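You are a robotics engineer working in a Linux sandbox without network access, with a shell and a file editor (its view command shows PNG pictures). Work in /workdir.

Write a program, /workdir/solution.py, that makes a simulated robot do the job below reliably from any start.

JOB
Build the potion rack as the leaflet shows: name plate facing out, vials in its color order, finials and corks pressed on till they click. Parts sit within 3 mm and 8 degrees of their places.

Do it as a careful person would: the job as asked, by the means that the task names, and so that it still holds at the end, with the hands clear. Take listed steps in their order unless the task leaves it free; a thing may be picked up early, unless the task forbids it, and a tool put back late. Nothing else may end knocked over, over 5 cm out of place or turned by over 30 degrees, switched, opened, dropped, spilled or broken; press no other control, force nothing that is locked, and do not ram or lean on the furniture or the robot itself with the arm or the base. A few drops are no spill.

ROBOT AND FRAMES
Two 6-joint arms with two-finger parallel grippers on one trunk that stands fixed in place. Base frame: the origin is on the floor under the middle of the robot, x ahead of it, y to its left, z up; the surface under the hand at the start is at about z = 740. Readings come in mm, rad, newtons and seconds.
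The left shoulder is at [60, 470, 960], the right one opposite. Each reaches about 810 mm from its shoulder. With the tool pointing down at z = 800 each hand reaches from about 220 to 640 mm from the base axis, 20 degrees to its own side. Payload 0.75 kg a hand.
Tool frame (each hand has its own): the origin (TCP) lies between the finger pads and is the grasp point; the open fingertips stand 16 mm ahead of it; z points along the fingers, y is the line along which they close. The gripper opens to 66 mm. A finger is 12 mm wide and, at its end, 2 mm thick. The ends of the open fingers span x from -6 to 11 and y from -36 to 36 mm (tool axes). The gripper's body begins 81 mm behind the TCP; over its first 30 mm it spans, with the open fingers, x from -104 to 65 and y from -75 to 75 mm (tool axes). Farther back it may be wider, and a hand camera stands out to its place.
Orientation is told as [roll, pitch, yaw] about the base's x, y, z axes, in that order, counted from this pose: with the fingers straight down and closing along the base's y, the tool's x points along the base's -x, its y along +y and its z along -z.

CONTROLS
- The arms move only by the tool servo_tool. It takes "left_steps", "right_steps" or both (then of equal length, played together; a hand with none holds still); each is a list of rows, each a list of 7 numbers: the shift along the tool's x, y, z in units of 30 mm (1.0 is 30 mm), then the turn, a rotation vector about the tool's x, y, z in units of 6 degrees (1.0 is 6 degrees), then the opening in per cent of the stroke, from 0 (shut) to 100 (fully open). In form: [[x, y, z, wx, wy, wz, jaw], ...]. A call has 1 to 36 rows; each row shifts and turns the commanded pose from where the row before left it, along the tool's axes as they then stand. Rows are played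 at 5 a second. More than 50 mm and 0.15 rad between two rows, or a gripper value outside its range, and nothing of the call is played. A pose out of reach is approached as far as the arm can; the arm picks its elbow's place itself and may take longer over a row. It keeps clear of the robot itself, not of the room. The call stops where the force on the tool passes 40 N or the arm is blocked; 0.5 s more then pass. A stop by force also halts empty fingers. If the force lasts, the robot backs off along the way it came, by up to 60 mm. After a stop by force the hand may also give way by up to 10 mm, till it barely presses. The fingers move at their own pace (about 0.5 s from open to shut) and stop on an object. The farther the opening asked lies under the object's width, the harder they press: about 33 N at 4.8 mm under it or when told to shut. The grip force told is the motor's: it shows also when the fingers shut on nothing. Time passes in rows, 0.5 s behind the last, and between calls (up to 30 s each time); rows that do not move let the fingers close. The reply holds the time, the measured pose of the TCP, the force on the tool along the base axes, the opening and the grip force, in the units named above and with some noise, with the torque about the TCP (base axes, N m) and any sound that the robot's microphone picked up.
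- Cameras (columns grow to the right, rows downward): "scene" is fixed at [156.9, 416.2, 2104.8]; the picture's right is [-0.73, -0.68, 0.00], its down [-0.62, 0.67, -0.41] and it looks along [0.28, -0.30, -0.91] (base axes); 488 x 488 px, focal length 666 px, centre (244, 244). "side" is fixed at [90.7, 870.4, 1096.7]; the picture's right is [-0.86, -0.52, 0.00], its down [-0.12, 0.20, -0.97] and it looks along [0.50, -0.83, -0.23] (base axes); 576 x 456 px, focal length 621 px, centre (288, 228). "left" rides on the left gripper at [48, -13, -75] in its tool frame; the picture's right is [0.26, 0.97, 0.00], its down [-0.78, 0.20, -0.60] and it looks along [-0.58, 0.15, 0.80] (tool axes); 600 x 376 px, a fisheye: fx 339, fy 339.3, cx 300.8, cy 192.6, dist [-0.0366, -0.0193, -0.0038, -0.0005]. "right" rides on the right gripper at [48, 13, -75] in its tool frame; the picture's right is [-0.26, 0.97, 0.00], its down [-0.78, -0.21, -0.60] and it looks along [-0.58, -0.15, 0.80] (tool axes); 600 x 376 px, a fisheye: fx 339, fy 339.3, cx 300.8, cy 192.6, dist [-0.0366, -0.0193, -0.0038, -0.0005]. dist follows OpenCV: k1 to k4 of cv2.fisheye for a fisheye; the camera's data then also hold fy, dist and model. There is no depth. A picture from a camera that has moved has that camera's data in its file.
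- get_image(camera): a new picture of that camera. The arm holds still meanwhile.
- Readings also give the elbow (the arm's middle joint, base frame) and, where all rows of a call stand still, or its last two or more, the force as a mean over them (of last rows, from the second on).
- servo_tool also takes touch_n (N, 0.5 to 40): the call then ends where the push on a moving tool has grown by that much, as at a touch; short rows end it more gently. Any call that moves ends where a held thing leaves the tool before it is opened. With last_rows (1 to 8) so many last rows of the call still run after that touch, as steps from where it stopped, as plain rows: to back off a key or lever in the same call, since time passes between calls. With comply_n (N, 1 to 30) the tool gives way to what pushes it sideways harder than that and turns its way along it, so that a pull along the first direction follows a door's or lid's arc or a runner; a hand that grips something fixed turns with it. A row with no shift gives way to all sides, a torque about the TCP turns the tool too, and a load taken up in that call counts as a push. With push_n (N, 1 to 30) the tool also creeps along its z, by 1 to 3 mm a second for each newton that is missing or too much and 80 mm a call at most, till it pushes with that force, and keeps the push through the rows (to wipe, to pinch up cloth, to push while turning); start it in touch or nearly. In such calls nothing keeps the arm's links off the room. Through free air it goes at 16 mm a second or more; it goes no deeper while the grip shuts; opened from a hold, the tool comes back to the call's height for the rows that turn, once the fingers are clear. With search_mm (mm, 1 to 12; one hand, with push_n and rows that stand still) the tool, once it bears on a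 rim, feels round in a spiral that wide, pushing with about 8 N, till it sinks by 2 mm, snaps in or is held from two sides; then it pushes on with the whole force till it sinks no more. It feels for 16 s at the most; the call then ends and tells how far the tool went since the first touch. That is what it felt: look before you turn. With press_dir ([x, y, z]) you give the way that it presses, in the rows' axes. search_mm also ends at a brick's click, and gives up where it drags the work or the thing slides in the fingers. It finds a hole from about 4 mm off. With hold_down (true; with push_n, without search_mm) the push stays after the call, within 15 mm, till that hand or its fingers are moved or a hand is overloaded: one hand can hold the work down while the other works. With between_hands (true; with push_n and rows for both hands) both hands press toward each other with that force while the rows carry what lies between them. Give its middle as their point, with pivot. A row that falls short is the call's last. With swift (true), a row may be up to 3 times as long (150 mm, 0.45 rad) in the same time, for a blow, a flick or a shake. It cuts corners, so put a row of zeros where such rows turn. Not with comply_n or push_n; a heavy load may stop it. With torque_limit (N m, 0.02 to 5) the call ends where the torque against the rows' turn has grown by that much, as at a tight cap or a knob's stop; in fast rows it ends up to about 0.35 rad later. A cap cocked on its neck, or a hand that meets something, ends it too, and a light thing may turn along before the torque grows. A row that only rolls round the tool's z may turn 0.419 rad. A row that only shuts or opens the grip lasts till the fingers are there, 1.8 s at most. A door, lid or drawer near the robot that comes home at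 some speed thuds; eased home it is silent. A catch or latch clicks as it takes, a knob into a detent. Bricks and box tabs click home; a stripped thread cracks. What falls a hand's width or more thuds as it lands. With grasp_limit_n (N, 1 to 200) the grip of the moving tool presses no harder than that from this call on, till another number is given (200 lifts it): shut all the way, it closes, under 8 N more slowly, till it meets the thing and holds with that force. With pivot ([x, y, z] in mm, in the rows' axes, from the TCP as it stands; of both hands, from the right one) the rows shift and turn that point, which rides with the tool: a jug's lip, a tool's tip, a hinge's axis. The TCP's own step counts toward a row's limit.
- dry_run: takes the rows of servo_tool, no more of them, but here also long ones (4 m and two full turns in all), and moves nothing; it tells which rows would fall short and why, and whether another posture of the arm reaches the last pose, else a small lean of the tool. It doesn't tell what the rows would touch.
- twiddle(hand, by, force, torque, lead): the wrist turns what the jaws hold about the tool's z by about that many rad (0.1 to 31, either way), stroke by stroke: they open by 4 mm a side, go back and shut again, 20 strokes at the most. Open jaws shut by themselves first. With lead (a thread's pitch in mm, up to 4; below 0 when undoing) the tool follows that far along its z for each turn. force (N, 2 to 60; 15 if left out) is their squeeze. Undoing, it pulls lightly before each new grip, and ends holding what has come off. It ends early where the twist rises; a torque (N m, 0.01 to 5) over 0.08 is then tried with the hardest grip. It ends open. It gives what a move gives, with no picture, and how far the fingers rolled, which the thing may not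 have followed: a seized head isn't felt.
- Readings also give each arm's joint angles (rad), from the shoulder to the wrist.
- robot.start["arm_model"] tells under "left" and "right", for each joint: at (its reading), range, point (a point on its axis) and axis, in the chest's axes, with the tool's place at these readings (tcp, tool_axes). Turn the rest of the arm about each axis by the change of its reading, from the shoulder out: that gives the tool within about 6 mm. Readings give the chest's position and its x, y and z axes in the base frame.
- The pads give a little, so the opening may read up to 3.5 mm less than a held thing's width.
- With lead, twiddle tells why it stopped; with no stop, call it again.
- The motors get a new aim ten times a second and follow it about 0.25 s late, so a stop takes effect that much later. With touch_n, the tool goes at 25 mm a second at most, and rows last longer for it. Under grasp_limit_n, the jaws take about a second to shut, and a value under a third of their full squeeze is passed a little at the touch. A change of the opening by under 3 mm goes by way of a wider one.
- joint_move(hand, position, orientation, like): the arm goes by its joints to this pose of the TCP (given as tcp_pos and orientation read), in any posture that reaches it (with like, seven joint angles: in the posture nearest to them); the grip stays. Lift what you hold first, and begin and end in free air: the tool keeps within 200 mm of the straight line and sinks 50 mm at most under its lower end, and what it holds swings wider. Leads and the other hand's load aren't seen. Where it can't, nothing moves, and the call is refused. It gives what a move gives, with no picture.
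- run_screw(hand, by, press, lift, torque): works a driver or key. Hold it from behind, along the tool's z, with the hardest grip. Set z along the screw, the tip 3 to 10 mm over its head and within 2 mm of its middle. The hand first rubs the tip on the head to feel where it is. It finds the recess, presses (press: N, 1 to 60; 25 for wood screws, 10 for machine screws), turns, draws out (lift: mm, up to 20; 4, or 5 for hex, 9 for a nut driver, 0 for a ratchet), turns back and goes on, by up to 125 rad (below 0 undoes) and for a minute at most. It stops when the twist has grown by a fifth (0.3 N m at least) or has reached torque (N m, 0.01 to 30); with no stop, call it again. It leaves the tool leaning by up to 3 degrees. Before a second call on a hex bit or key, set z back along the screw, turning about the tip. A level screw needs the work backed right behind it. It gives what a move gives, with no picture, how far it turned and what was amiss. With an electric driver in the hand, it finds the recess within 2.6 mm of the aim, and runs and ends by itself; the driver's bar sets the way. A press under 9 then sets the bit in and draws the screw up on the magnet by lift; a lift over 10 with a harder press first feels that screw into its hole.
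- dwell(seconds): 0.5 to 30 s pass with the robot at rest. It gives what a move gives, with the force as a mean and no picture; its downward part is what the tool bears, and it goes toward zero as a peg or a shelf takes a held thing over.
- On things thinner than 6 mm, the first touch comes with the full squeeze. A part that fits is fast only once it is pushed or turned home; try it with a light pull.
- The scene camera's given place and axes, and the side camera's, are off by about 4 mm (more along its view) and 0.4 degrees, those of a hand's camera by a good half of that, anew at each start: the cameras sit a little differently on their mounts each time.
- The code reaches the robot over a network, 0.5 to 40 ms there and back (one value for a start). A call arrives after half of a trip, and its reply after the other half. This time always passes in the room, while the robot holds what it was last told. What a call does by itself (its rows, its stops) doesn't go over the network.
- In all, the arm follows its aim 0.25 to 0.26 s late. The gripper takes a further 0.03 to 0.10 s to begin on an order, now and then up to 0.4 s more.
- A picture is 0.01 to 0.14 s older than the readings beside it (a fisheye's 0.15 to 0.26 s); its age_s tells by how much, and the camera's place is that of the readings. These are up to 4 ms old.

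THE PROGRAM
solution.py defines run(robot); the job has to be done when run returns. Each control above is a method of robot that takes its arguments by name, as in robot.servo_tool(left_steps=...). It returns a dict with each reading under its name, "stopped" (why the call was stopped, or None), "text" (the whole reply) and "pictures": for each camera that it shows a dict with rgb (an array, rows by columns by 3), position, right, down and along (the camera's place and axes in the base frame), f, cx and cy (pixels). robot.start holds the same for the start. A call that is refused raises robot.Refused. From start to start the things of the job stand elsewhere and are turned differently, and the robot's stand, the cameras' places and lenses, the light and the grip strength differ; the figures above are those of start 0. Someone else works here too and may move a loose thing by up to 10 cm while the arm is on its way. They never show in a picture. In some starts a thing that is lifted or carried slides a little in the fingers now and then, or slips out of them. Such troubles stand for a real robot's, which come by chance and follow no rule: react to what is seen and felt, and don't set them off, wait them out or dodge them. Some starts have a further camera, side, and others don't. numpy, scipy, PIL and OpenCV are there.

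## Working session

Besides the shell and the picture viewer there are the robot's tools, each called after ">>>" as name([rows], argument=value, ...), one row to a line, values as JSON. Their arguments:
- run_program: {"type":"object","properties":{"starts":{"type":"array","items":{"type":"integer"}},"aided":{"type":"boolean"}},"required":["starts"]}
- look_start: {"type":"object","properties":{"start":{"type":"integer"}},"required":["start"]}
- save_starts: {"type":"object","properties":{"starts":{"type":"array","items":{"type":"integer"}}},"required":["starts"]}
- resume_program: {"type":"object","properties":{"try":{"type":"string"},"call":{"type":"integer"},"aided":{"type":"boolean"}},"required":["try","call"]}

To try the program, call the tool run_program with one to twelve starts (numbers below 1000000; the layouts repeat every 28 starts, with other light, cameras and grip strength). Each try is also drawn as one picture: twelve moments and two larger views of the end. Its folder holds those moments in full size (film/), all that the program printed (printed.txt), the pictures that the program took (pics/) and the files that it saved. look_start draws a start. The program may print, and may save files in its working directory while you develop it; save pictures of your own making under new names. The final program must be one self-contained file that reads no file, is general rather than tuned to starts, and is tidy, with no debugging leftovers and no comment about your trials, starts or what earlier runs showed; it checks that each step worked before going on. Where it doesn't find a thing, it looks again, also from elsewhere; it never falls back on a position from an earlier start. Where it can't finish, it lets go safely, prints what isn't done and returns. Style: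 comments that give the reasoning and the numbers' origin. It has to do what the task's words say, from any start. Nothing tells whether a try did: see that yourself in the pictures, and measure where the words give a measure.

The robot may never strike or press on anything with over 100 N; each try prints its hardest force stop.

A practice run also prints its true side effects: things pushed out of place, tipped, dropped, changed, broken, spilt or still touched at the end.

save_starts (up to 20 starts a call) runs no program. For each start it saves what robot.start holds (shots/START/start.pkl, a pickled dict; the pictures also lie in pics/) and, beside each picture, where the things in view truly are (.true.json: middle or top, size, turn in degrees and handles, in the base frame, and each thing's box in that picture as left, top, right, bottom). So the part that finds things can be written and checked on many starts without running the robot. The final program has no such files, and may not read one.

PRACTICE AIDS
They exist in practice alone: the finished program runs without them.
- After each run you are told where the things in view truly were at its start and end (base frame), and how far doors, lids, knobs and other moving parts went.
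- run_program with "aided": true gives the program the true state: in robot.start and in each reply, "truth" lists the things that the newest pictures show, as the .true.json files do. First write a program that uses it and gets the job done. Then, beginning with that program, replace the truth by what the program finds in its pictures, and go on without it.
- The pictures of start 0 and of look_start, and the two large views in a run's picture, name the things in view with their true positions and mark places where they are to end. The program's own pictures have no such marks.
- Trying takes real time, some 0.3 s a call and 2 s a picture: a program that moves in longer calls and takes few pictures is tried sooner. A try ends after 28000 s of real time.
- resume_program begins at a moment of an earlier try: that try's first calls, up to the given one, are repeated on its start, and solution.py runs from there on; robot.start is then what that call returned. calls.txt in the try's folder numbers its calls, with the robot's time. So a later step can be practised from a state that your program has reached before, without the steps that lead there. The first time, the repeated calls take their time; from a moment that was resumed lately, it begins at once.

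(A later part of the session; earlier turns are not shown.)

View /workdir/tmp/a.png

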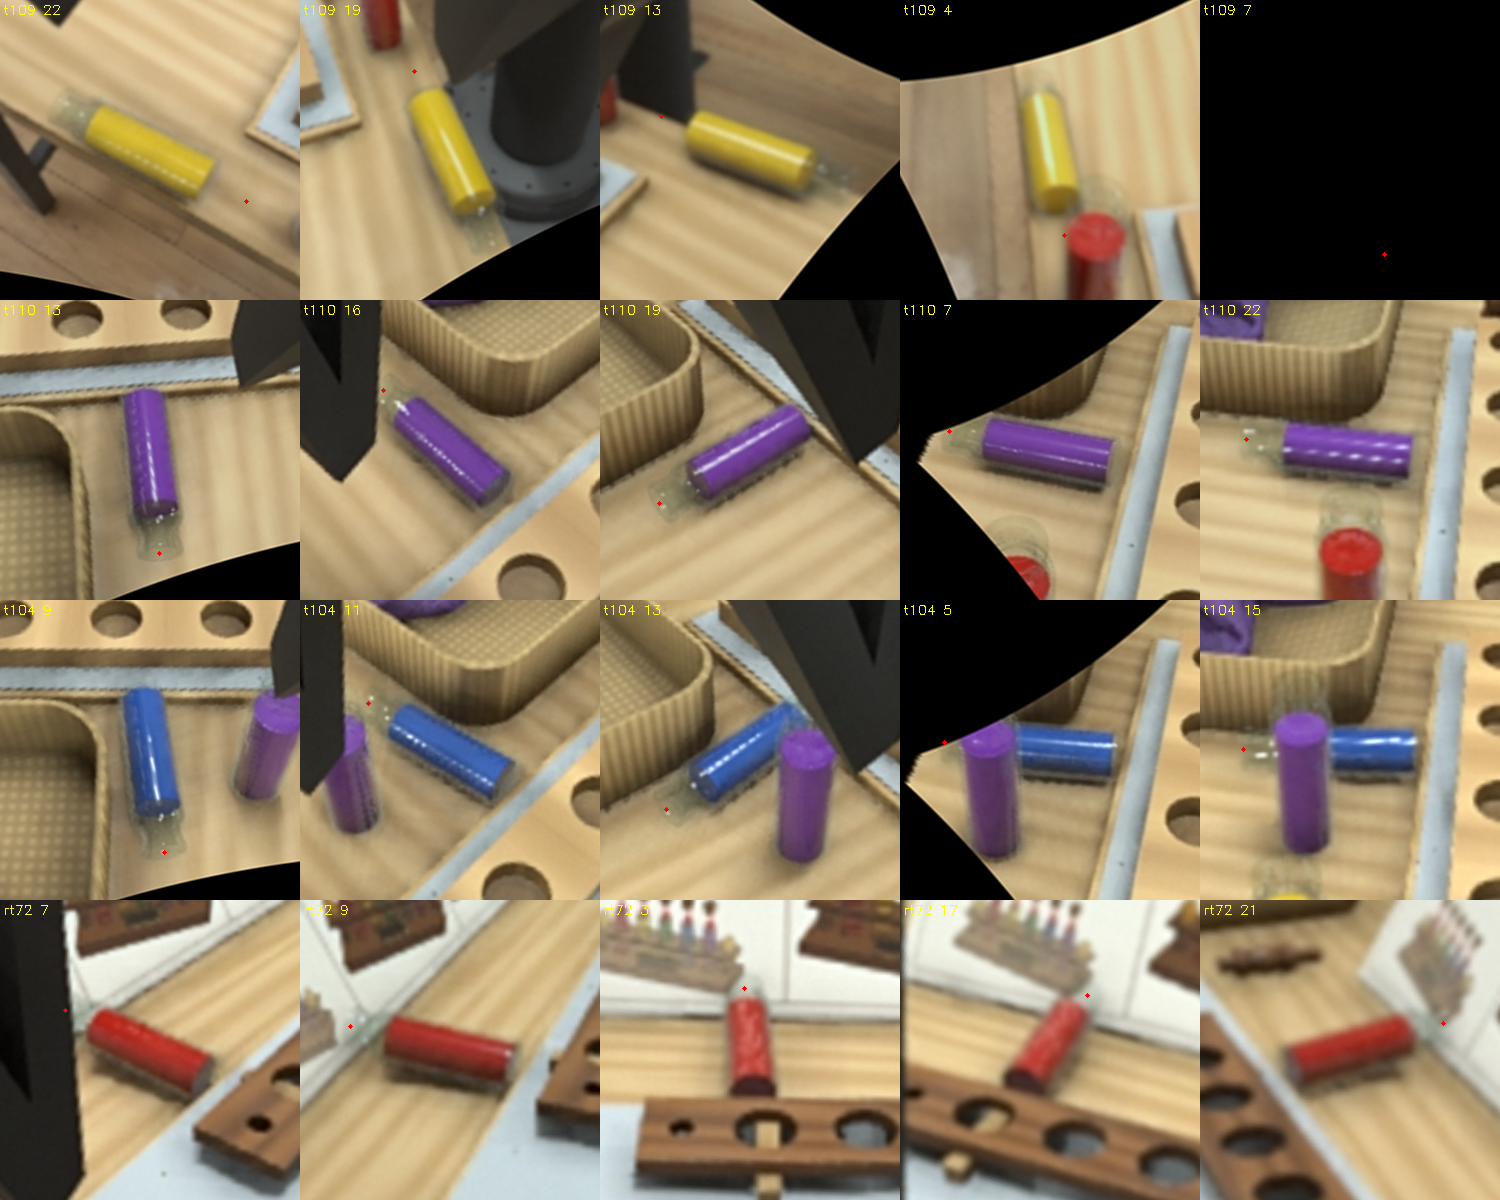

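```bash
cd /workdir && wc -l src/*.py dev/hooks.py
```

```text
   103 src/00_head.py
   216 src/10_shapes.py
   118 src/20_kit.py
   238 src/30_vision.py
   255 src/35_find.py
   339 src/40_arm.py
   270 src/50_cell.py
   205 src/60_plan.py
   406 src/70_job.py
   106 dev/hooks.py
  2256 total
```

```bash
cd /workdir && cat src/70_job.py
```

```text
# ---------------------------------------------------------------------------------------------
# The job
# ---------------------------------------------------------------------------------------------

# A hole that a part has to find, or a tenon that it has to get onto: the part is then `height` over
# its place. `tip` is the point of the part that goes in, `roll` a tilt that keeps its other end clear,
# and `lean` how it leans into the hole (degrees along x and y; with a chamfer it needs none).
Gate = collections.namedtuple('Gate', 'height lean tip roll', defaults=((0, 0), (0, 0, 0), 0))
# A part in its place on the rack. `within` is how near it is brought to a gate before it is let
# down (mm and degrees), `clicks` that it snaps on.
Seat = collections.namedtuple('Seat', 'part gates within clicks', defaults=((0.6, 0.6, 2, 1.5, 1.5, 20), False))
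STEPS = {
    'name plate': [Seat(PLATE.at(pose((SLOT_X, 0, BASE_Z - 7.5))), [Gate(7.5, (9, 5))], (1.2, 1.2, 2, 2, 2, 0.7))],
    'posts': [Seat(POST.at(pose((0, y, BASE_Z - 11))), [Gate(11)]) for y in POST_Y],
    'rail': [Seat(RAIL.at(pose((0, 0, 806))), [Gate(18, tip=(0, y, 0), roll=-2.2 * DEG) for y in POST_Y],
                  (0.6, 0.6, 1.5, 0.5, 2, 0.7))],
    'finials': [Seat(FINIAL.at(pose((0, y, 814))), [Gate(10)], clicks=True) for y in POST_Y],
    **{f'{name} vial': [Seat(vial.at(pose((0, y, BASE_Z - 3))), [Gate(48, (5, 5)), Gate(3)])]
       for (name, vial), y in zip(VIALS.items(), SEAT_Y)},
    'corks': [Seat(STOPPER.at(pose((0, y, 844))), [Gate(10)], clicks=True) for y in SEAT_Y]}
HOVER = 4.0         # over a gate: trimming the pose makes the hand jump by up to 2 mm


def nearest(part, T):
    """Of the poses that are as good as T for this part, the one nearest to its present pose."""
    return pose(T[:3, 3], turn_onto(part.axis, T[:3, 2]) @ part.T[:3, :3]) if part.kind in ROUND else T


def still_holds(arm):
    """The plate, the thinnest part, keeps the opening at 3.9 mm."""
    return arm.opening > 2


def confirm(cell, part, view):
    """The part's pose from close by. Whatever the view shows to be gone from its place is lost."""
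    for other in [t for t in cell.loose if t.kind in ROUND and norm(t.centre - part.centre) < 160]:
        if cell.missing(other, [view]):
            cell.lose(other)
            raise Setback(f'the {other.kind} is no longer where it was')
    # The survey is good to 0.7 mm, but what lies may have rolled since.
    covs = [spread((mm, mm, 0.2), (0, 0, (part.kind not in ROUND) * mm / 2 * DEG)) if abs(part.axis[2]) > 0.999
            else spread((mm, mm, 0.7), (1 + mm) * DEG) for mm in (0.7, 2.5)]
    fit = careful_fit([view], [(part, cov) for cov in covs], cell.things(part), part.centre, 1.8)
    note('confirm', part.kind, fit=fit)    #dev
    if fit.count and fit.share < (0.15 if part.kind in ROUND else 0.3):
        cell.lose(part)
        raise Setback(f'the {part.kind} is no longer where it was')
    return fit.moved[0]


def pick(cell, leg):
    arm, way = leg.arm, holds(leg.part.kind)
    # From 55 mm back along the fingers the camera sees the part best; by the trunk it has to do from above.
    back = leg.pick @ pose((0, 0, -55))
    cell.move(arm, back if cell.route(arm, back, FULL_OPENING) else shifted(leg.pick, 30 * UP), way.opening, descend=False)
    part = confirm(cell, leg.part, cell.look(arm))
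    T = part.T @ inverse(leg.part.T) @ leg.pick
    cell.move(arm, T)
    arm.settle(T, PAD, (1.5, 1.5, 1.5, 3, 3, 3), tries=3)
    note('at', difference(arm.tool(), T))    #dev
    if norm(apply(arm.tool(), PAD) - apply(T, PAD)) > 5:
        raise Setback(f"the hand doesn't get to the {part.kind}")
    G = inverse(arm.tool()) @ part.T
    arm.grip(0)
    # The fingers centre the part between them, and line it up with the pads.
    G = shifted(G, (0, -(G @ inverse(part.T) @ T)[1, 3], 0))
    G = motion(np.r_[0, 0, 0, rot_vector(turn_onto(G[:3, 2], G[:3, 2] * (1, 0, 1)))], PAD) @ G
    arm.load, arm.leg = part.at(G), leg
    cell.loose.remove(leg.part)
    note('gripped', arm.opening)    #dev
    if abs(arm.opening + 1.7 - way.width) > max(3, 0.16 * way.width):       # the pads give by 1.7 mm
        cell.lose(let_go(cell, arm))
        raise Setback(f'the {part.kind} was not caught')


def foot(part):
    """Points round the lower end of a part, where it is to go in."""
    shell = part.shapes[0].shell(8)
    shell = apply(part.T, shell[np.argsort(apply(part.T, shell)[:, 2])[:max(len(shell) // 3, 20)]])
    return shell[::len(shell) // 16]


def measure(cell, arm, need=0.4):
    """Correct where the load is, by pictures from both hands, till that is good to `need` mm.

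    It may slide and pivot between the pads at any time, but across them it stays as it was."""
    own = cell.look(arm)
    own.own = own.own[:1]
    tool, held = arm.tool(), arm.held
    axes, points, views = np.kron(np.eye(2), tool[:3, :3]), foot(held), []
    covs = [axes @ spread((slide, 0.5, slide), np.array([0.8, pivot, 0.8]) * DEG) @ axes.T
            for slide, pivot in ((2.5, 4), (6, 10))]
    info = np.linalg.inv(covs[0][:3, :3])
    # From the hand that holds it, a vial is seen so steeply that its glass mirrors more than it shows.
    for view in [own] * (held.kind not in VIALS) + [None, None]:
        if view is None:
            doubt = np.linalg.inv(info)
            if np.diag(doubt).max() < need ** 2 or not cell.vantage(arm.other, points, doubt) and views:
                break
            view = cell.look(arm.other).moved(tool @ inverse(arm.tool()))       # as before the hand crept on
        if view.sure and view.inside(view.project(points)).mean() > 0.5:
            views.append(view)
            info = info + sight_info(points.mean(0) - view.eye)
    scenery = [*cell.things(), hand(round(arm.opening)).at(tool)]
    guesses = [(held, cov) for cov in covs]
    if slack(held):
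        guesses.append((held.at(shifted(held.T, -slack(held) * held.axis)), covs[1]))
    fit = views and careful_fit(views, guesses, scenery, apply(tool, PAD), 1.1)
    note('measure', held.kind, len(views), fit=fit)    #dev
    if not fit or fit.share < 0.3:
        raise Setback(f"the {held.kind} can't be seen in the hand")
    arm.load = arm.load.at(inverse(tool) @ fit.moved[0].T)


def tool_for(arm, T, over=0.0):
    """The tool's pose that has the load so far over the pose T."""
    return shifted(nearest(arm.held, T), over * UP) @ inverse(arm.load.T)


def lowest(part):
    return apply(part.T, part.shapes[0].shell(8))[:, 2].min()


def over(part, gate, place):
    """Where the part's tip is from the gate's mouth; of a part that leans in, the lowest edge counts."""
    tip = apply(part.T, gate.tip)
    if any(gate.lean):
        tip[2] = lowest(part)
    return tip - apply(place, gate.tip) - gate.height * UP


def through(at, depth=1.5):
    """Whether a tip at this offset from a gate is in it. The rail sways on its posts, by up to 8 mm."""
    return at[2] < -depth and norm(at[:2]) < min(4 - at[2], 12)


def enter(arm, gate, place, within, sense):
    """Get the load through a gate; tells whether it went in.

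    The holes leave about half a millimetre, less than the arm can aim. So a part without a chamfer
    leans, touches down short of the hole and slides on: its leading edge dips in and is caught by
    the far side.
    """
    tip = apply(arm.load.T, gate.tip)
    sweep, slant = arm.slopes(tip)[:3, :2].T
    slant, sense = slant / slant[2], sense * np.sign(sweep[0])
    way, short = sense * unit(sweep), 2.5 * any(gate.lean)
    turn = np.cross(UP, way * (*gate.lean, 0)) * DEG + (gate.roll, 0, 0)
    start = motion(np.r_[-short * way, turn], apply(place, gate.tip)) @ place
    T = shifted(start, HOVER * slant - over(arm.load.at(start), gate, place)[2] * UP) @ inverse(arm.load.T)
    lifted = shifted(arm.tool(), max(1 - over(arm.held, gate, place)[2], 0) * UP)
    arm.follow(arm.line(lifted) + arm.line(T, lifted), speed=8)
    left = arm.settle(T, tip, np.multiply(within, 1.5 if short else 1), slant, tries=8)
    note('hover', '%.1f' % left, difference(arm.tool() @ pose(tip), T @ pose(tip)))    #dev

    def sunk():
        return through(over(arm.held, gate, place), 2)

    # The arm presses with 0.8 N for each mm down, and 0.3 N for each mm aside.
    down = over(arm.held, gate, place)[2] + 3
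    if short:
        for aside in (10, 17, 24):
            arm.feel(tip, [(0, down, 4)] * (aside == 10) + [(sense * aside, down, 4), (sense * aside, down, 1)])
            note('slid', over(arm.held, gate, place), arm.reply[arm.side + '_ft_force'])    #dev
            down = 3
            if over(arm.held, gate, place) @ way > -0.3 or sunk():
                break
        aside = 3 * sense * (over(arm.held, gate, place) @ way < 2)
        arm.feel(tip, [(aside, 3, 1), (0.7 * aside, 6, 3)])
    else:
        arm.feel(tip, [(0, down + 1.5, 4), (0, down + 1.5, 1)])
        if not sunk():      # on the chamfer, held by friction
            note('stuck', over(arm.held, gate, place), arm.reply[arm.side + '_ft_force'])    #dev
            arm.feel(tip, [(8, 4, 2), (-8, 4, 3), (0, 5, 2)])
    note('dip', over(arm.held, gate, place), arm.reply[arm.side + '_ft_force'], sunk())    #dev
    return sunk()


def push_home(arm, seat, place):
    """Upright, down to the seat, and on till it clicks if it is to.
    A part that leans keeps its low edge against the wall meanwhile, so that its high edge clears."""
    held, tip = arm.held, arm.load.T[:3, 3]
    aside = np.clip(held.axis / (2 * DEG), -1, 1) * (1.5, 1.5, 0) * any(seat.gates[0].lean)
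    T = tool_for(arm, shifted(place, aside / 2))
    above = np.r_[place[:2, 3], max(held.T[2, 3], place[2, 3] + 1)] + aside
    poses = [shifted(arm.tool(), above - held.T[:3, 3]), tool_for(arm, pose(above - UP, place[:3, :3])), T]
    arm.follow([q for a, b in itertools.pairwise([arm.tool(), *poses]) for q in arm.line(b, a)], speed=5)
    note('down', difference(arm.tool() @ pose(tip), T @ pose(tip)), arm.reply[arm.side + '_ft_force'])    #dev
    for force in (3, 7, 12, 18) if seat.clicks else (3,):
        if not arm.snapped and arm.held.T[2, 3] > place[2, 3] - 5:
            arm.press(T, tip, force)
            note('press', force, difference(arm.tool() @ pose(tip), T @ pose(tip)), arm.reply[arm.side + '_ft_force'])    #dev


def sits(part, place, mm, degrees):
    miss = difference(part.T, nearest(part, place))
    return norm(miss[:3]) < mm and norm(miss[3:]) < degrees * DEG


def entered(cell, part, seat):
    """Whether the part has gone into its seat, if not all the way."""
    place, first = cell.rack.placed(seat.part).T, seat.gates[0].height
    offsets = [over(part, gate, place) for gate in seat.gates if gate.height == first]
    return sits(part, place, first + 5, 15) and all(map(through, offsets))


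def insert(cell, arm, seat):
    """From over the seat: measure, go through the next gate and push home, till the load sits.
    A part that clicks is pressed only once in one hold: if that fails, the hold is at fault."""
    for attempt in range(4 + 4 * len(seat.gates)):
        measure(cell, arm)
        place = nearest(arm.held, cell.rack.placed(seat.part).T)
        ahead = [gate for gate in seat.gates if not through(over(arm.held, gate, place))]
        note('is', difference(arm.held.T, place), 'rack', difference(cell.rack.T, np.eye(4)))    #dev
        if not ahead and not seat.clicks and arm.held.T[2, 3] < place[2, 3] + 1.3:
            return
        T = tool_for(arm, place)
        if reserve(arm.joints(T)) < -0.1 or room(T[None], arm.opening, cell.things(), 5) < -1.5:
            raise Setback(f'the {seat.part.kind} has slipped too far in the fingers')
        # Slides go the way that pushes the rack back to where it was, and every other one the other way.
        sense = (-1) ** attempt * (1 if cell.rack.T[0, 3] < 0 else -1)
        cell.rack.pushed()
        if not ahead or enter(arm, ahead[0], place, seat.within, sense) and ahead[0].tip == ahead[-1].tip:
            push_home(arm, seat, place)
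            arm.relax()
            if seat.clicks:
                return
    raise Setback(f"the {seat.part.kind} doesn't go in")


def let_go(cell, arm):
    part, arm.load = arm.held, None
    cell.loose.append(part)
    arm.grip(holds(part.kind).opening)
    return part


def set_down(cell, arm, T, tool):
    """Leave the load at the pose T, with the tool at about that pose."""
    cell.move(arm, tool, descend=False)
    cell.move(arm, tool_for(arm, T, 2 * HOVER + slack(arm.load)))
    with contextlib.suppress(Setback):      # the hold is known to 2 or 3 mm without it
        measure(cell, arm, need=2.0)
    note('is', difference(arm.held.T, nearest(arm.held, T)))    #dev
    tool = tool_for(arm, T)
    arm.follow(arm.line(shifted(tool, HOVER * UP)), speed=6)
    arm.follow(arm.line(shifted(tool, -1.5 * UP)), speed=4)
    arm.relax()
    note('set', difference(arm.tool(), tool), arm.reply[arm.side + '_ft_force'])    #dev
    # However high the hand has stopped, the part ends on the ground.
    arm.load = arm.load.at(inverse(arm.tool()) @ shifted(arm.held.T, (T[2, 3] - arm.held.T[2, 3]) * UP))
    let_go(cell, arm)
    cell.rise(arm)


def inspect(cell, seat):
    """The seat's part as the hands see it after letting go; if they don't, they look from elsewhere."""
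    for again in (0, 1):
        views = cell.look_round(cell.rack.placed(seat.part).centre) if again else [cell.look(a) for a in cell.arms]
        part = cell.rack.placed(seat.part)
        others = [t for t in cell.things() if t.kind != part.kind or norm(t.centre - part.centre) > 15]
        hands = [t for arm in cell.arms for t in arm.things] * (not again)
        cov = spread((0.7, 0.7, 2), 0.7 / part.radius) * (1 + 8 * again)
        fit = Fit(views, [part], others + hands, part.centre, cov) if views else None
        note('left', part.kind, 'rack', difference(cell.rack.T, np.eye(4)), fit=fit)    #dev
        if fit and fit.share > 0.3 + 0.2 * again:
            return fit.moved[0]
    return None


def carry(cell, leg):
    """One leg: take a part, and put it in its seat or down on the way there."""
    arm, seat, place = leg.arm, leg.site.seat, leg.site.part.T
    pick(cell, leg)
    if not seat:
        set_down(cell, arm, place, leg.put)
        return
    if not entered(cell, arm.held, seat):
        cell.move(arm, shifted(leg.put, seat.gates[0].height * UP), descend=False)
        cell.move(arm, tool_for(arm, place, seat.gates[0].height + 3 * HOVER + slack(arm.load)))
        arm.sounds.append('nothing yet')
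    insert(cell, arm, seat)
    part = let_go(cell, arm)
    cell.rise(arm)
    cell.rack.pushed()
    seen = inspect(cell, seat)
    if not seen:
        cell.lose(part)
        raise Setback(f"the {part.kind} isn't seen in its place")
    cell.loose.remove(part)
    # Pictures of a part in the rack are good to 1 mm and 3 degrees.
    if not sits(seen, cell.rack.placed(seat.part).T, 3.5, 7) or seat.clicks and not arm.snapped:
        cell.loose.append(seen)
        raise Setback(f"the {part.kind} isn't home yet")
    cell.rack.built.append(seat.part)


def put_aside(cell, leg):
    """Set the load down on a free spot that suits its hold, or else where it was taken."""
    sites = [site for lying in (False, True) if leg.part.kind in ROUND
             for site in stopovers(cell, leg.part, cell.things(), lying) if np.isfinite(site.costs[leg.hold])]
    sites.sort(key=lambda site: site.costs[leg.hold])
    for T, tool in [(site.part.T, site.tools[leg.hold]) for site in sites[:2]] + [(leg.part.T, leg.pick)]:
        if leg.arm.load and still_holds(leg.arm):
            with contextlib.suppress(Setback):
                set_down(cell, leg.arm, T, tool)


def free_hands(cell):
    """Get both hands empty and up. What has entered its seat is left there: it may be wedged, and
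    would then take the whole rack along."""
    for arm in cell.arms:
        if arm.load and not (arm.leg.site.seat and entered(cell, arm.held, arm.leg.site.seat)):
            put_aside(cell, arm.leg)
        if arm.load:
            slipped = not still_holds(arm)
            part = let_go(cell, arm)
            if slipped:
                cell.lose(part)
        cell.rise(arm)


def recover(cell):
    free_hands(cell)
    for part in list(cell.lost):
        if part in cell.lost and part not in ROUND_PARTS:       # these have never been seen
            cell.search(part.centre)


def next_leg(cell, seats):
    kind = seats[0].part.kind
    if not any(part.kind == kind for part in cell.loose):
        cell.survey()
    parts = [part for part in cell.loose if part.kind == kind]
    if not parts:
        raise Setback(f"the {kind} can't be found")
    for part, seat in itertools.product(parts, seats):
        if entered(cell, part, seat):       # it only needs pressing home
            parts, seats = [part], [seat]
    coming = [seat.part for left in undone(cell).values() for seat in left]
    leg = rescue(cell, coming) or plan(cell, parts, seats)
    if not leg:
        for part in parts:      # it may not lie as it seemed to
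            cell.lose(part)
        raise Setback(f'no way to bring the {kind} to its place')
    return leg


def undone(cell):
    """The steps that have empty seats, with these, in the leaflet's order."""
    steps = ((name, [seat for seat in seats if seat.part not in cell.rack.built]) for name, seats in STEPS.items())
    return {name: seats for name, seats in steps if seats}


def review(cell):
    """Look at the finished rack from three sides. A part that is clearly gone from it is lost."""
    rack = cell.rack
    views = cell.look_round(apply(rack.T, (0, 0, 830)))
    for part in list(rack.built):
        rack.built.remove(part)
        if part.kind in ROUND: note('review', part.kind, *Hunt(part, views, cell.things()).agreement(rack.placed(part)))    #dev
        if part.kind in ROUND and views and cell.missing(rack.placed(part), views):
            cell.lost.append(rack.placed(part))
        else:
            rack.built.append(part)
    if undone(cell):
        raise Setback('a part has come off the rack')


def build(cell):
    """One leg after another. The job is given up after seven setbacks with the same part."""
    setbacks, troubled = collections.Counter(), False
    for _ in range(100):        # a smooth job takes 16 to 24 legs
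        name, seats = next(iter(undone(cell).items()), ('last look', []))
        leg = None
        try:
            if troubled:
                recover(cell)
            if not seats:
                return review(cell)
            troubled, leg = False, next_leg(cell, seats)
            carry(cell, leg)
        except Setback as setback:
            print(f'{name}: {setback}')
            trouble(setback)    #dev
            troubled = True
            cell.shunned += [leg.pick, leg.put] if leg else []
            setbacks[name, len(seats)] += 1
            if setbacks[name, len(seats)] >= 7:
                return


def run(robot):
    cell = Cell(robot)
    try:
        cell.locate()
        cell.survey()
        build(cell)
        free_hands(cell)
        for arm in cell.arms:
            cell.park(arm)
    except Setback as setback:
        print(setback)
    print('Not done: ' + ', '.join(undone(cell)) if undone(cell) else 'The rack is built.')
```

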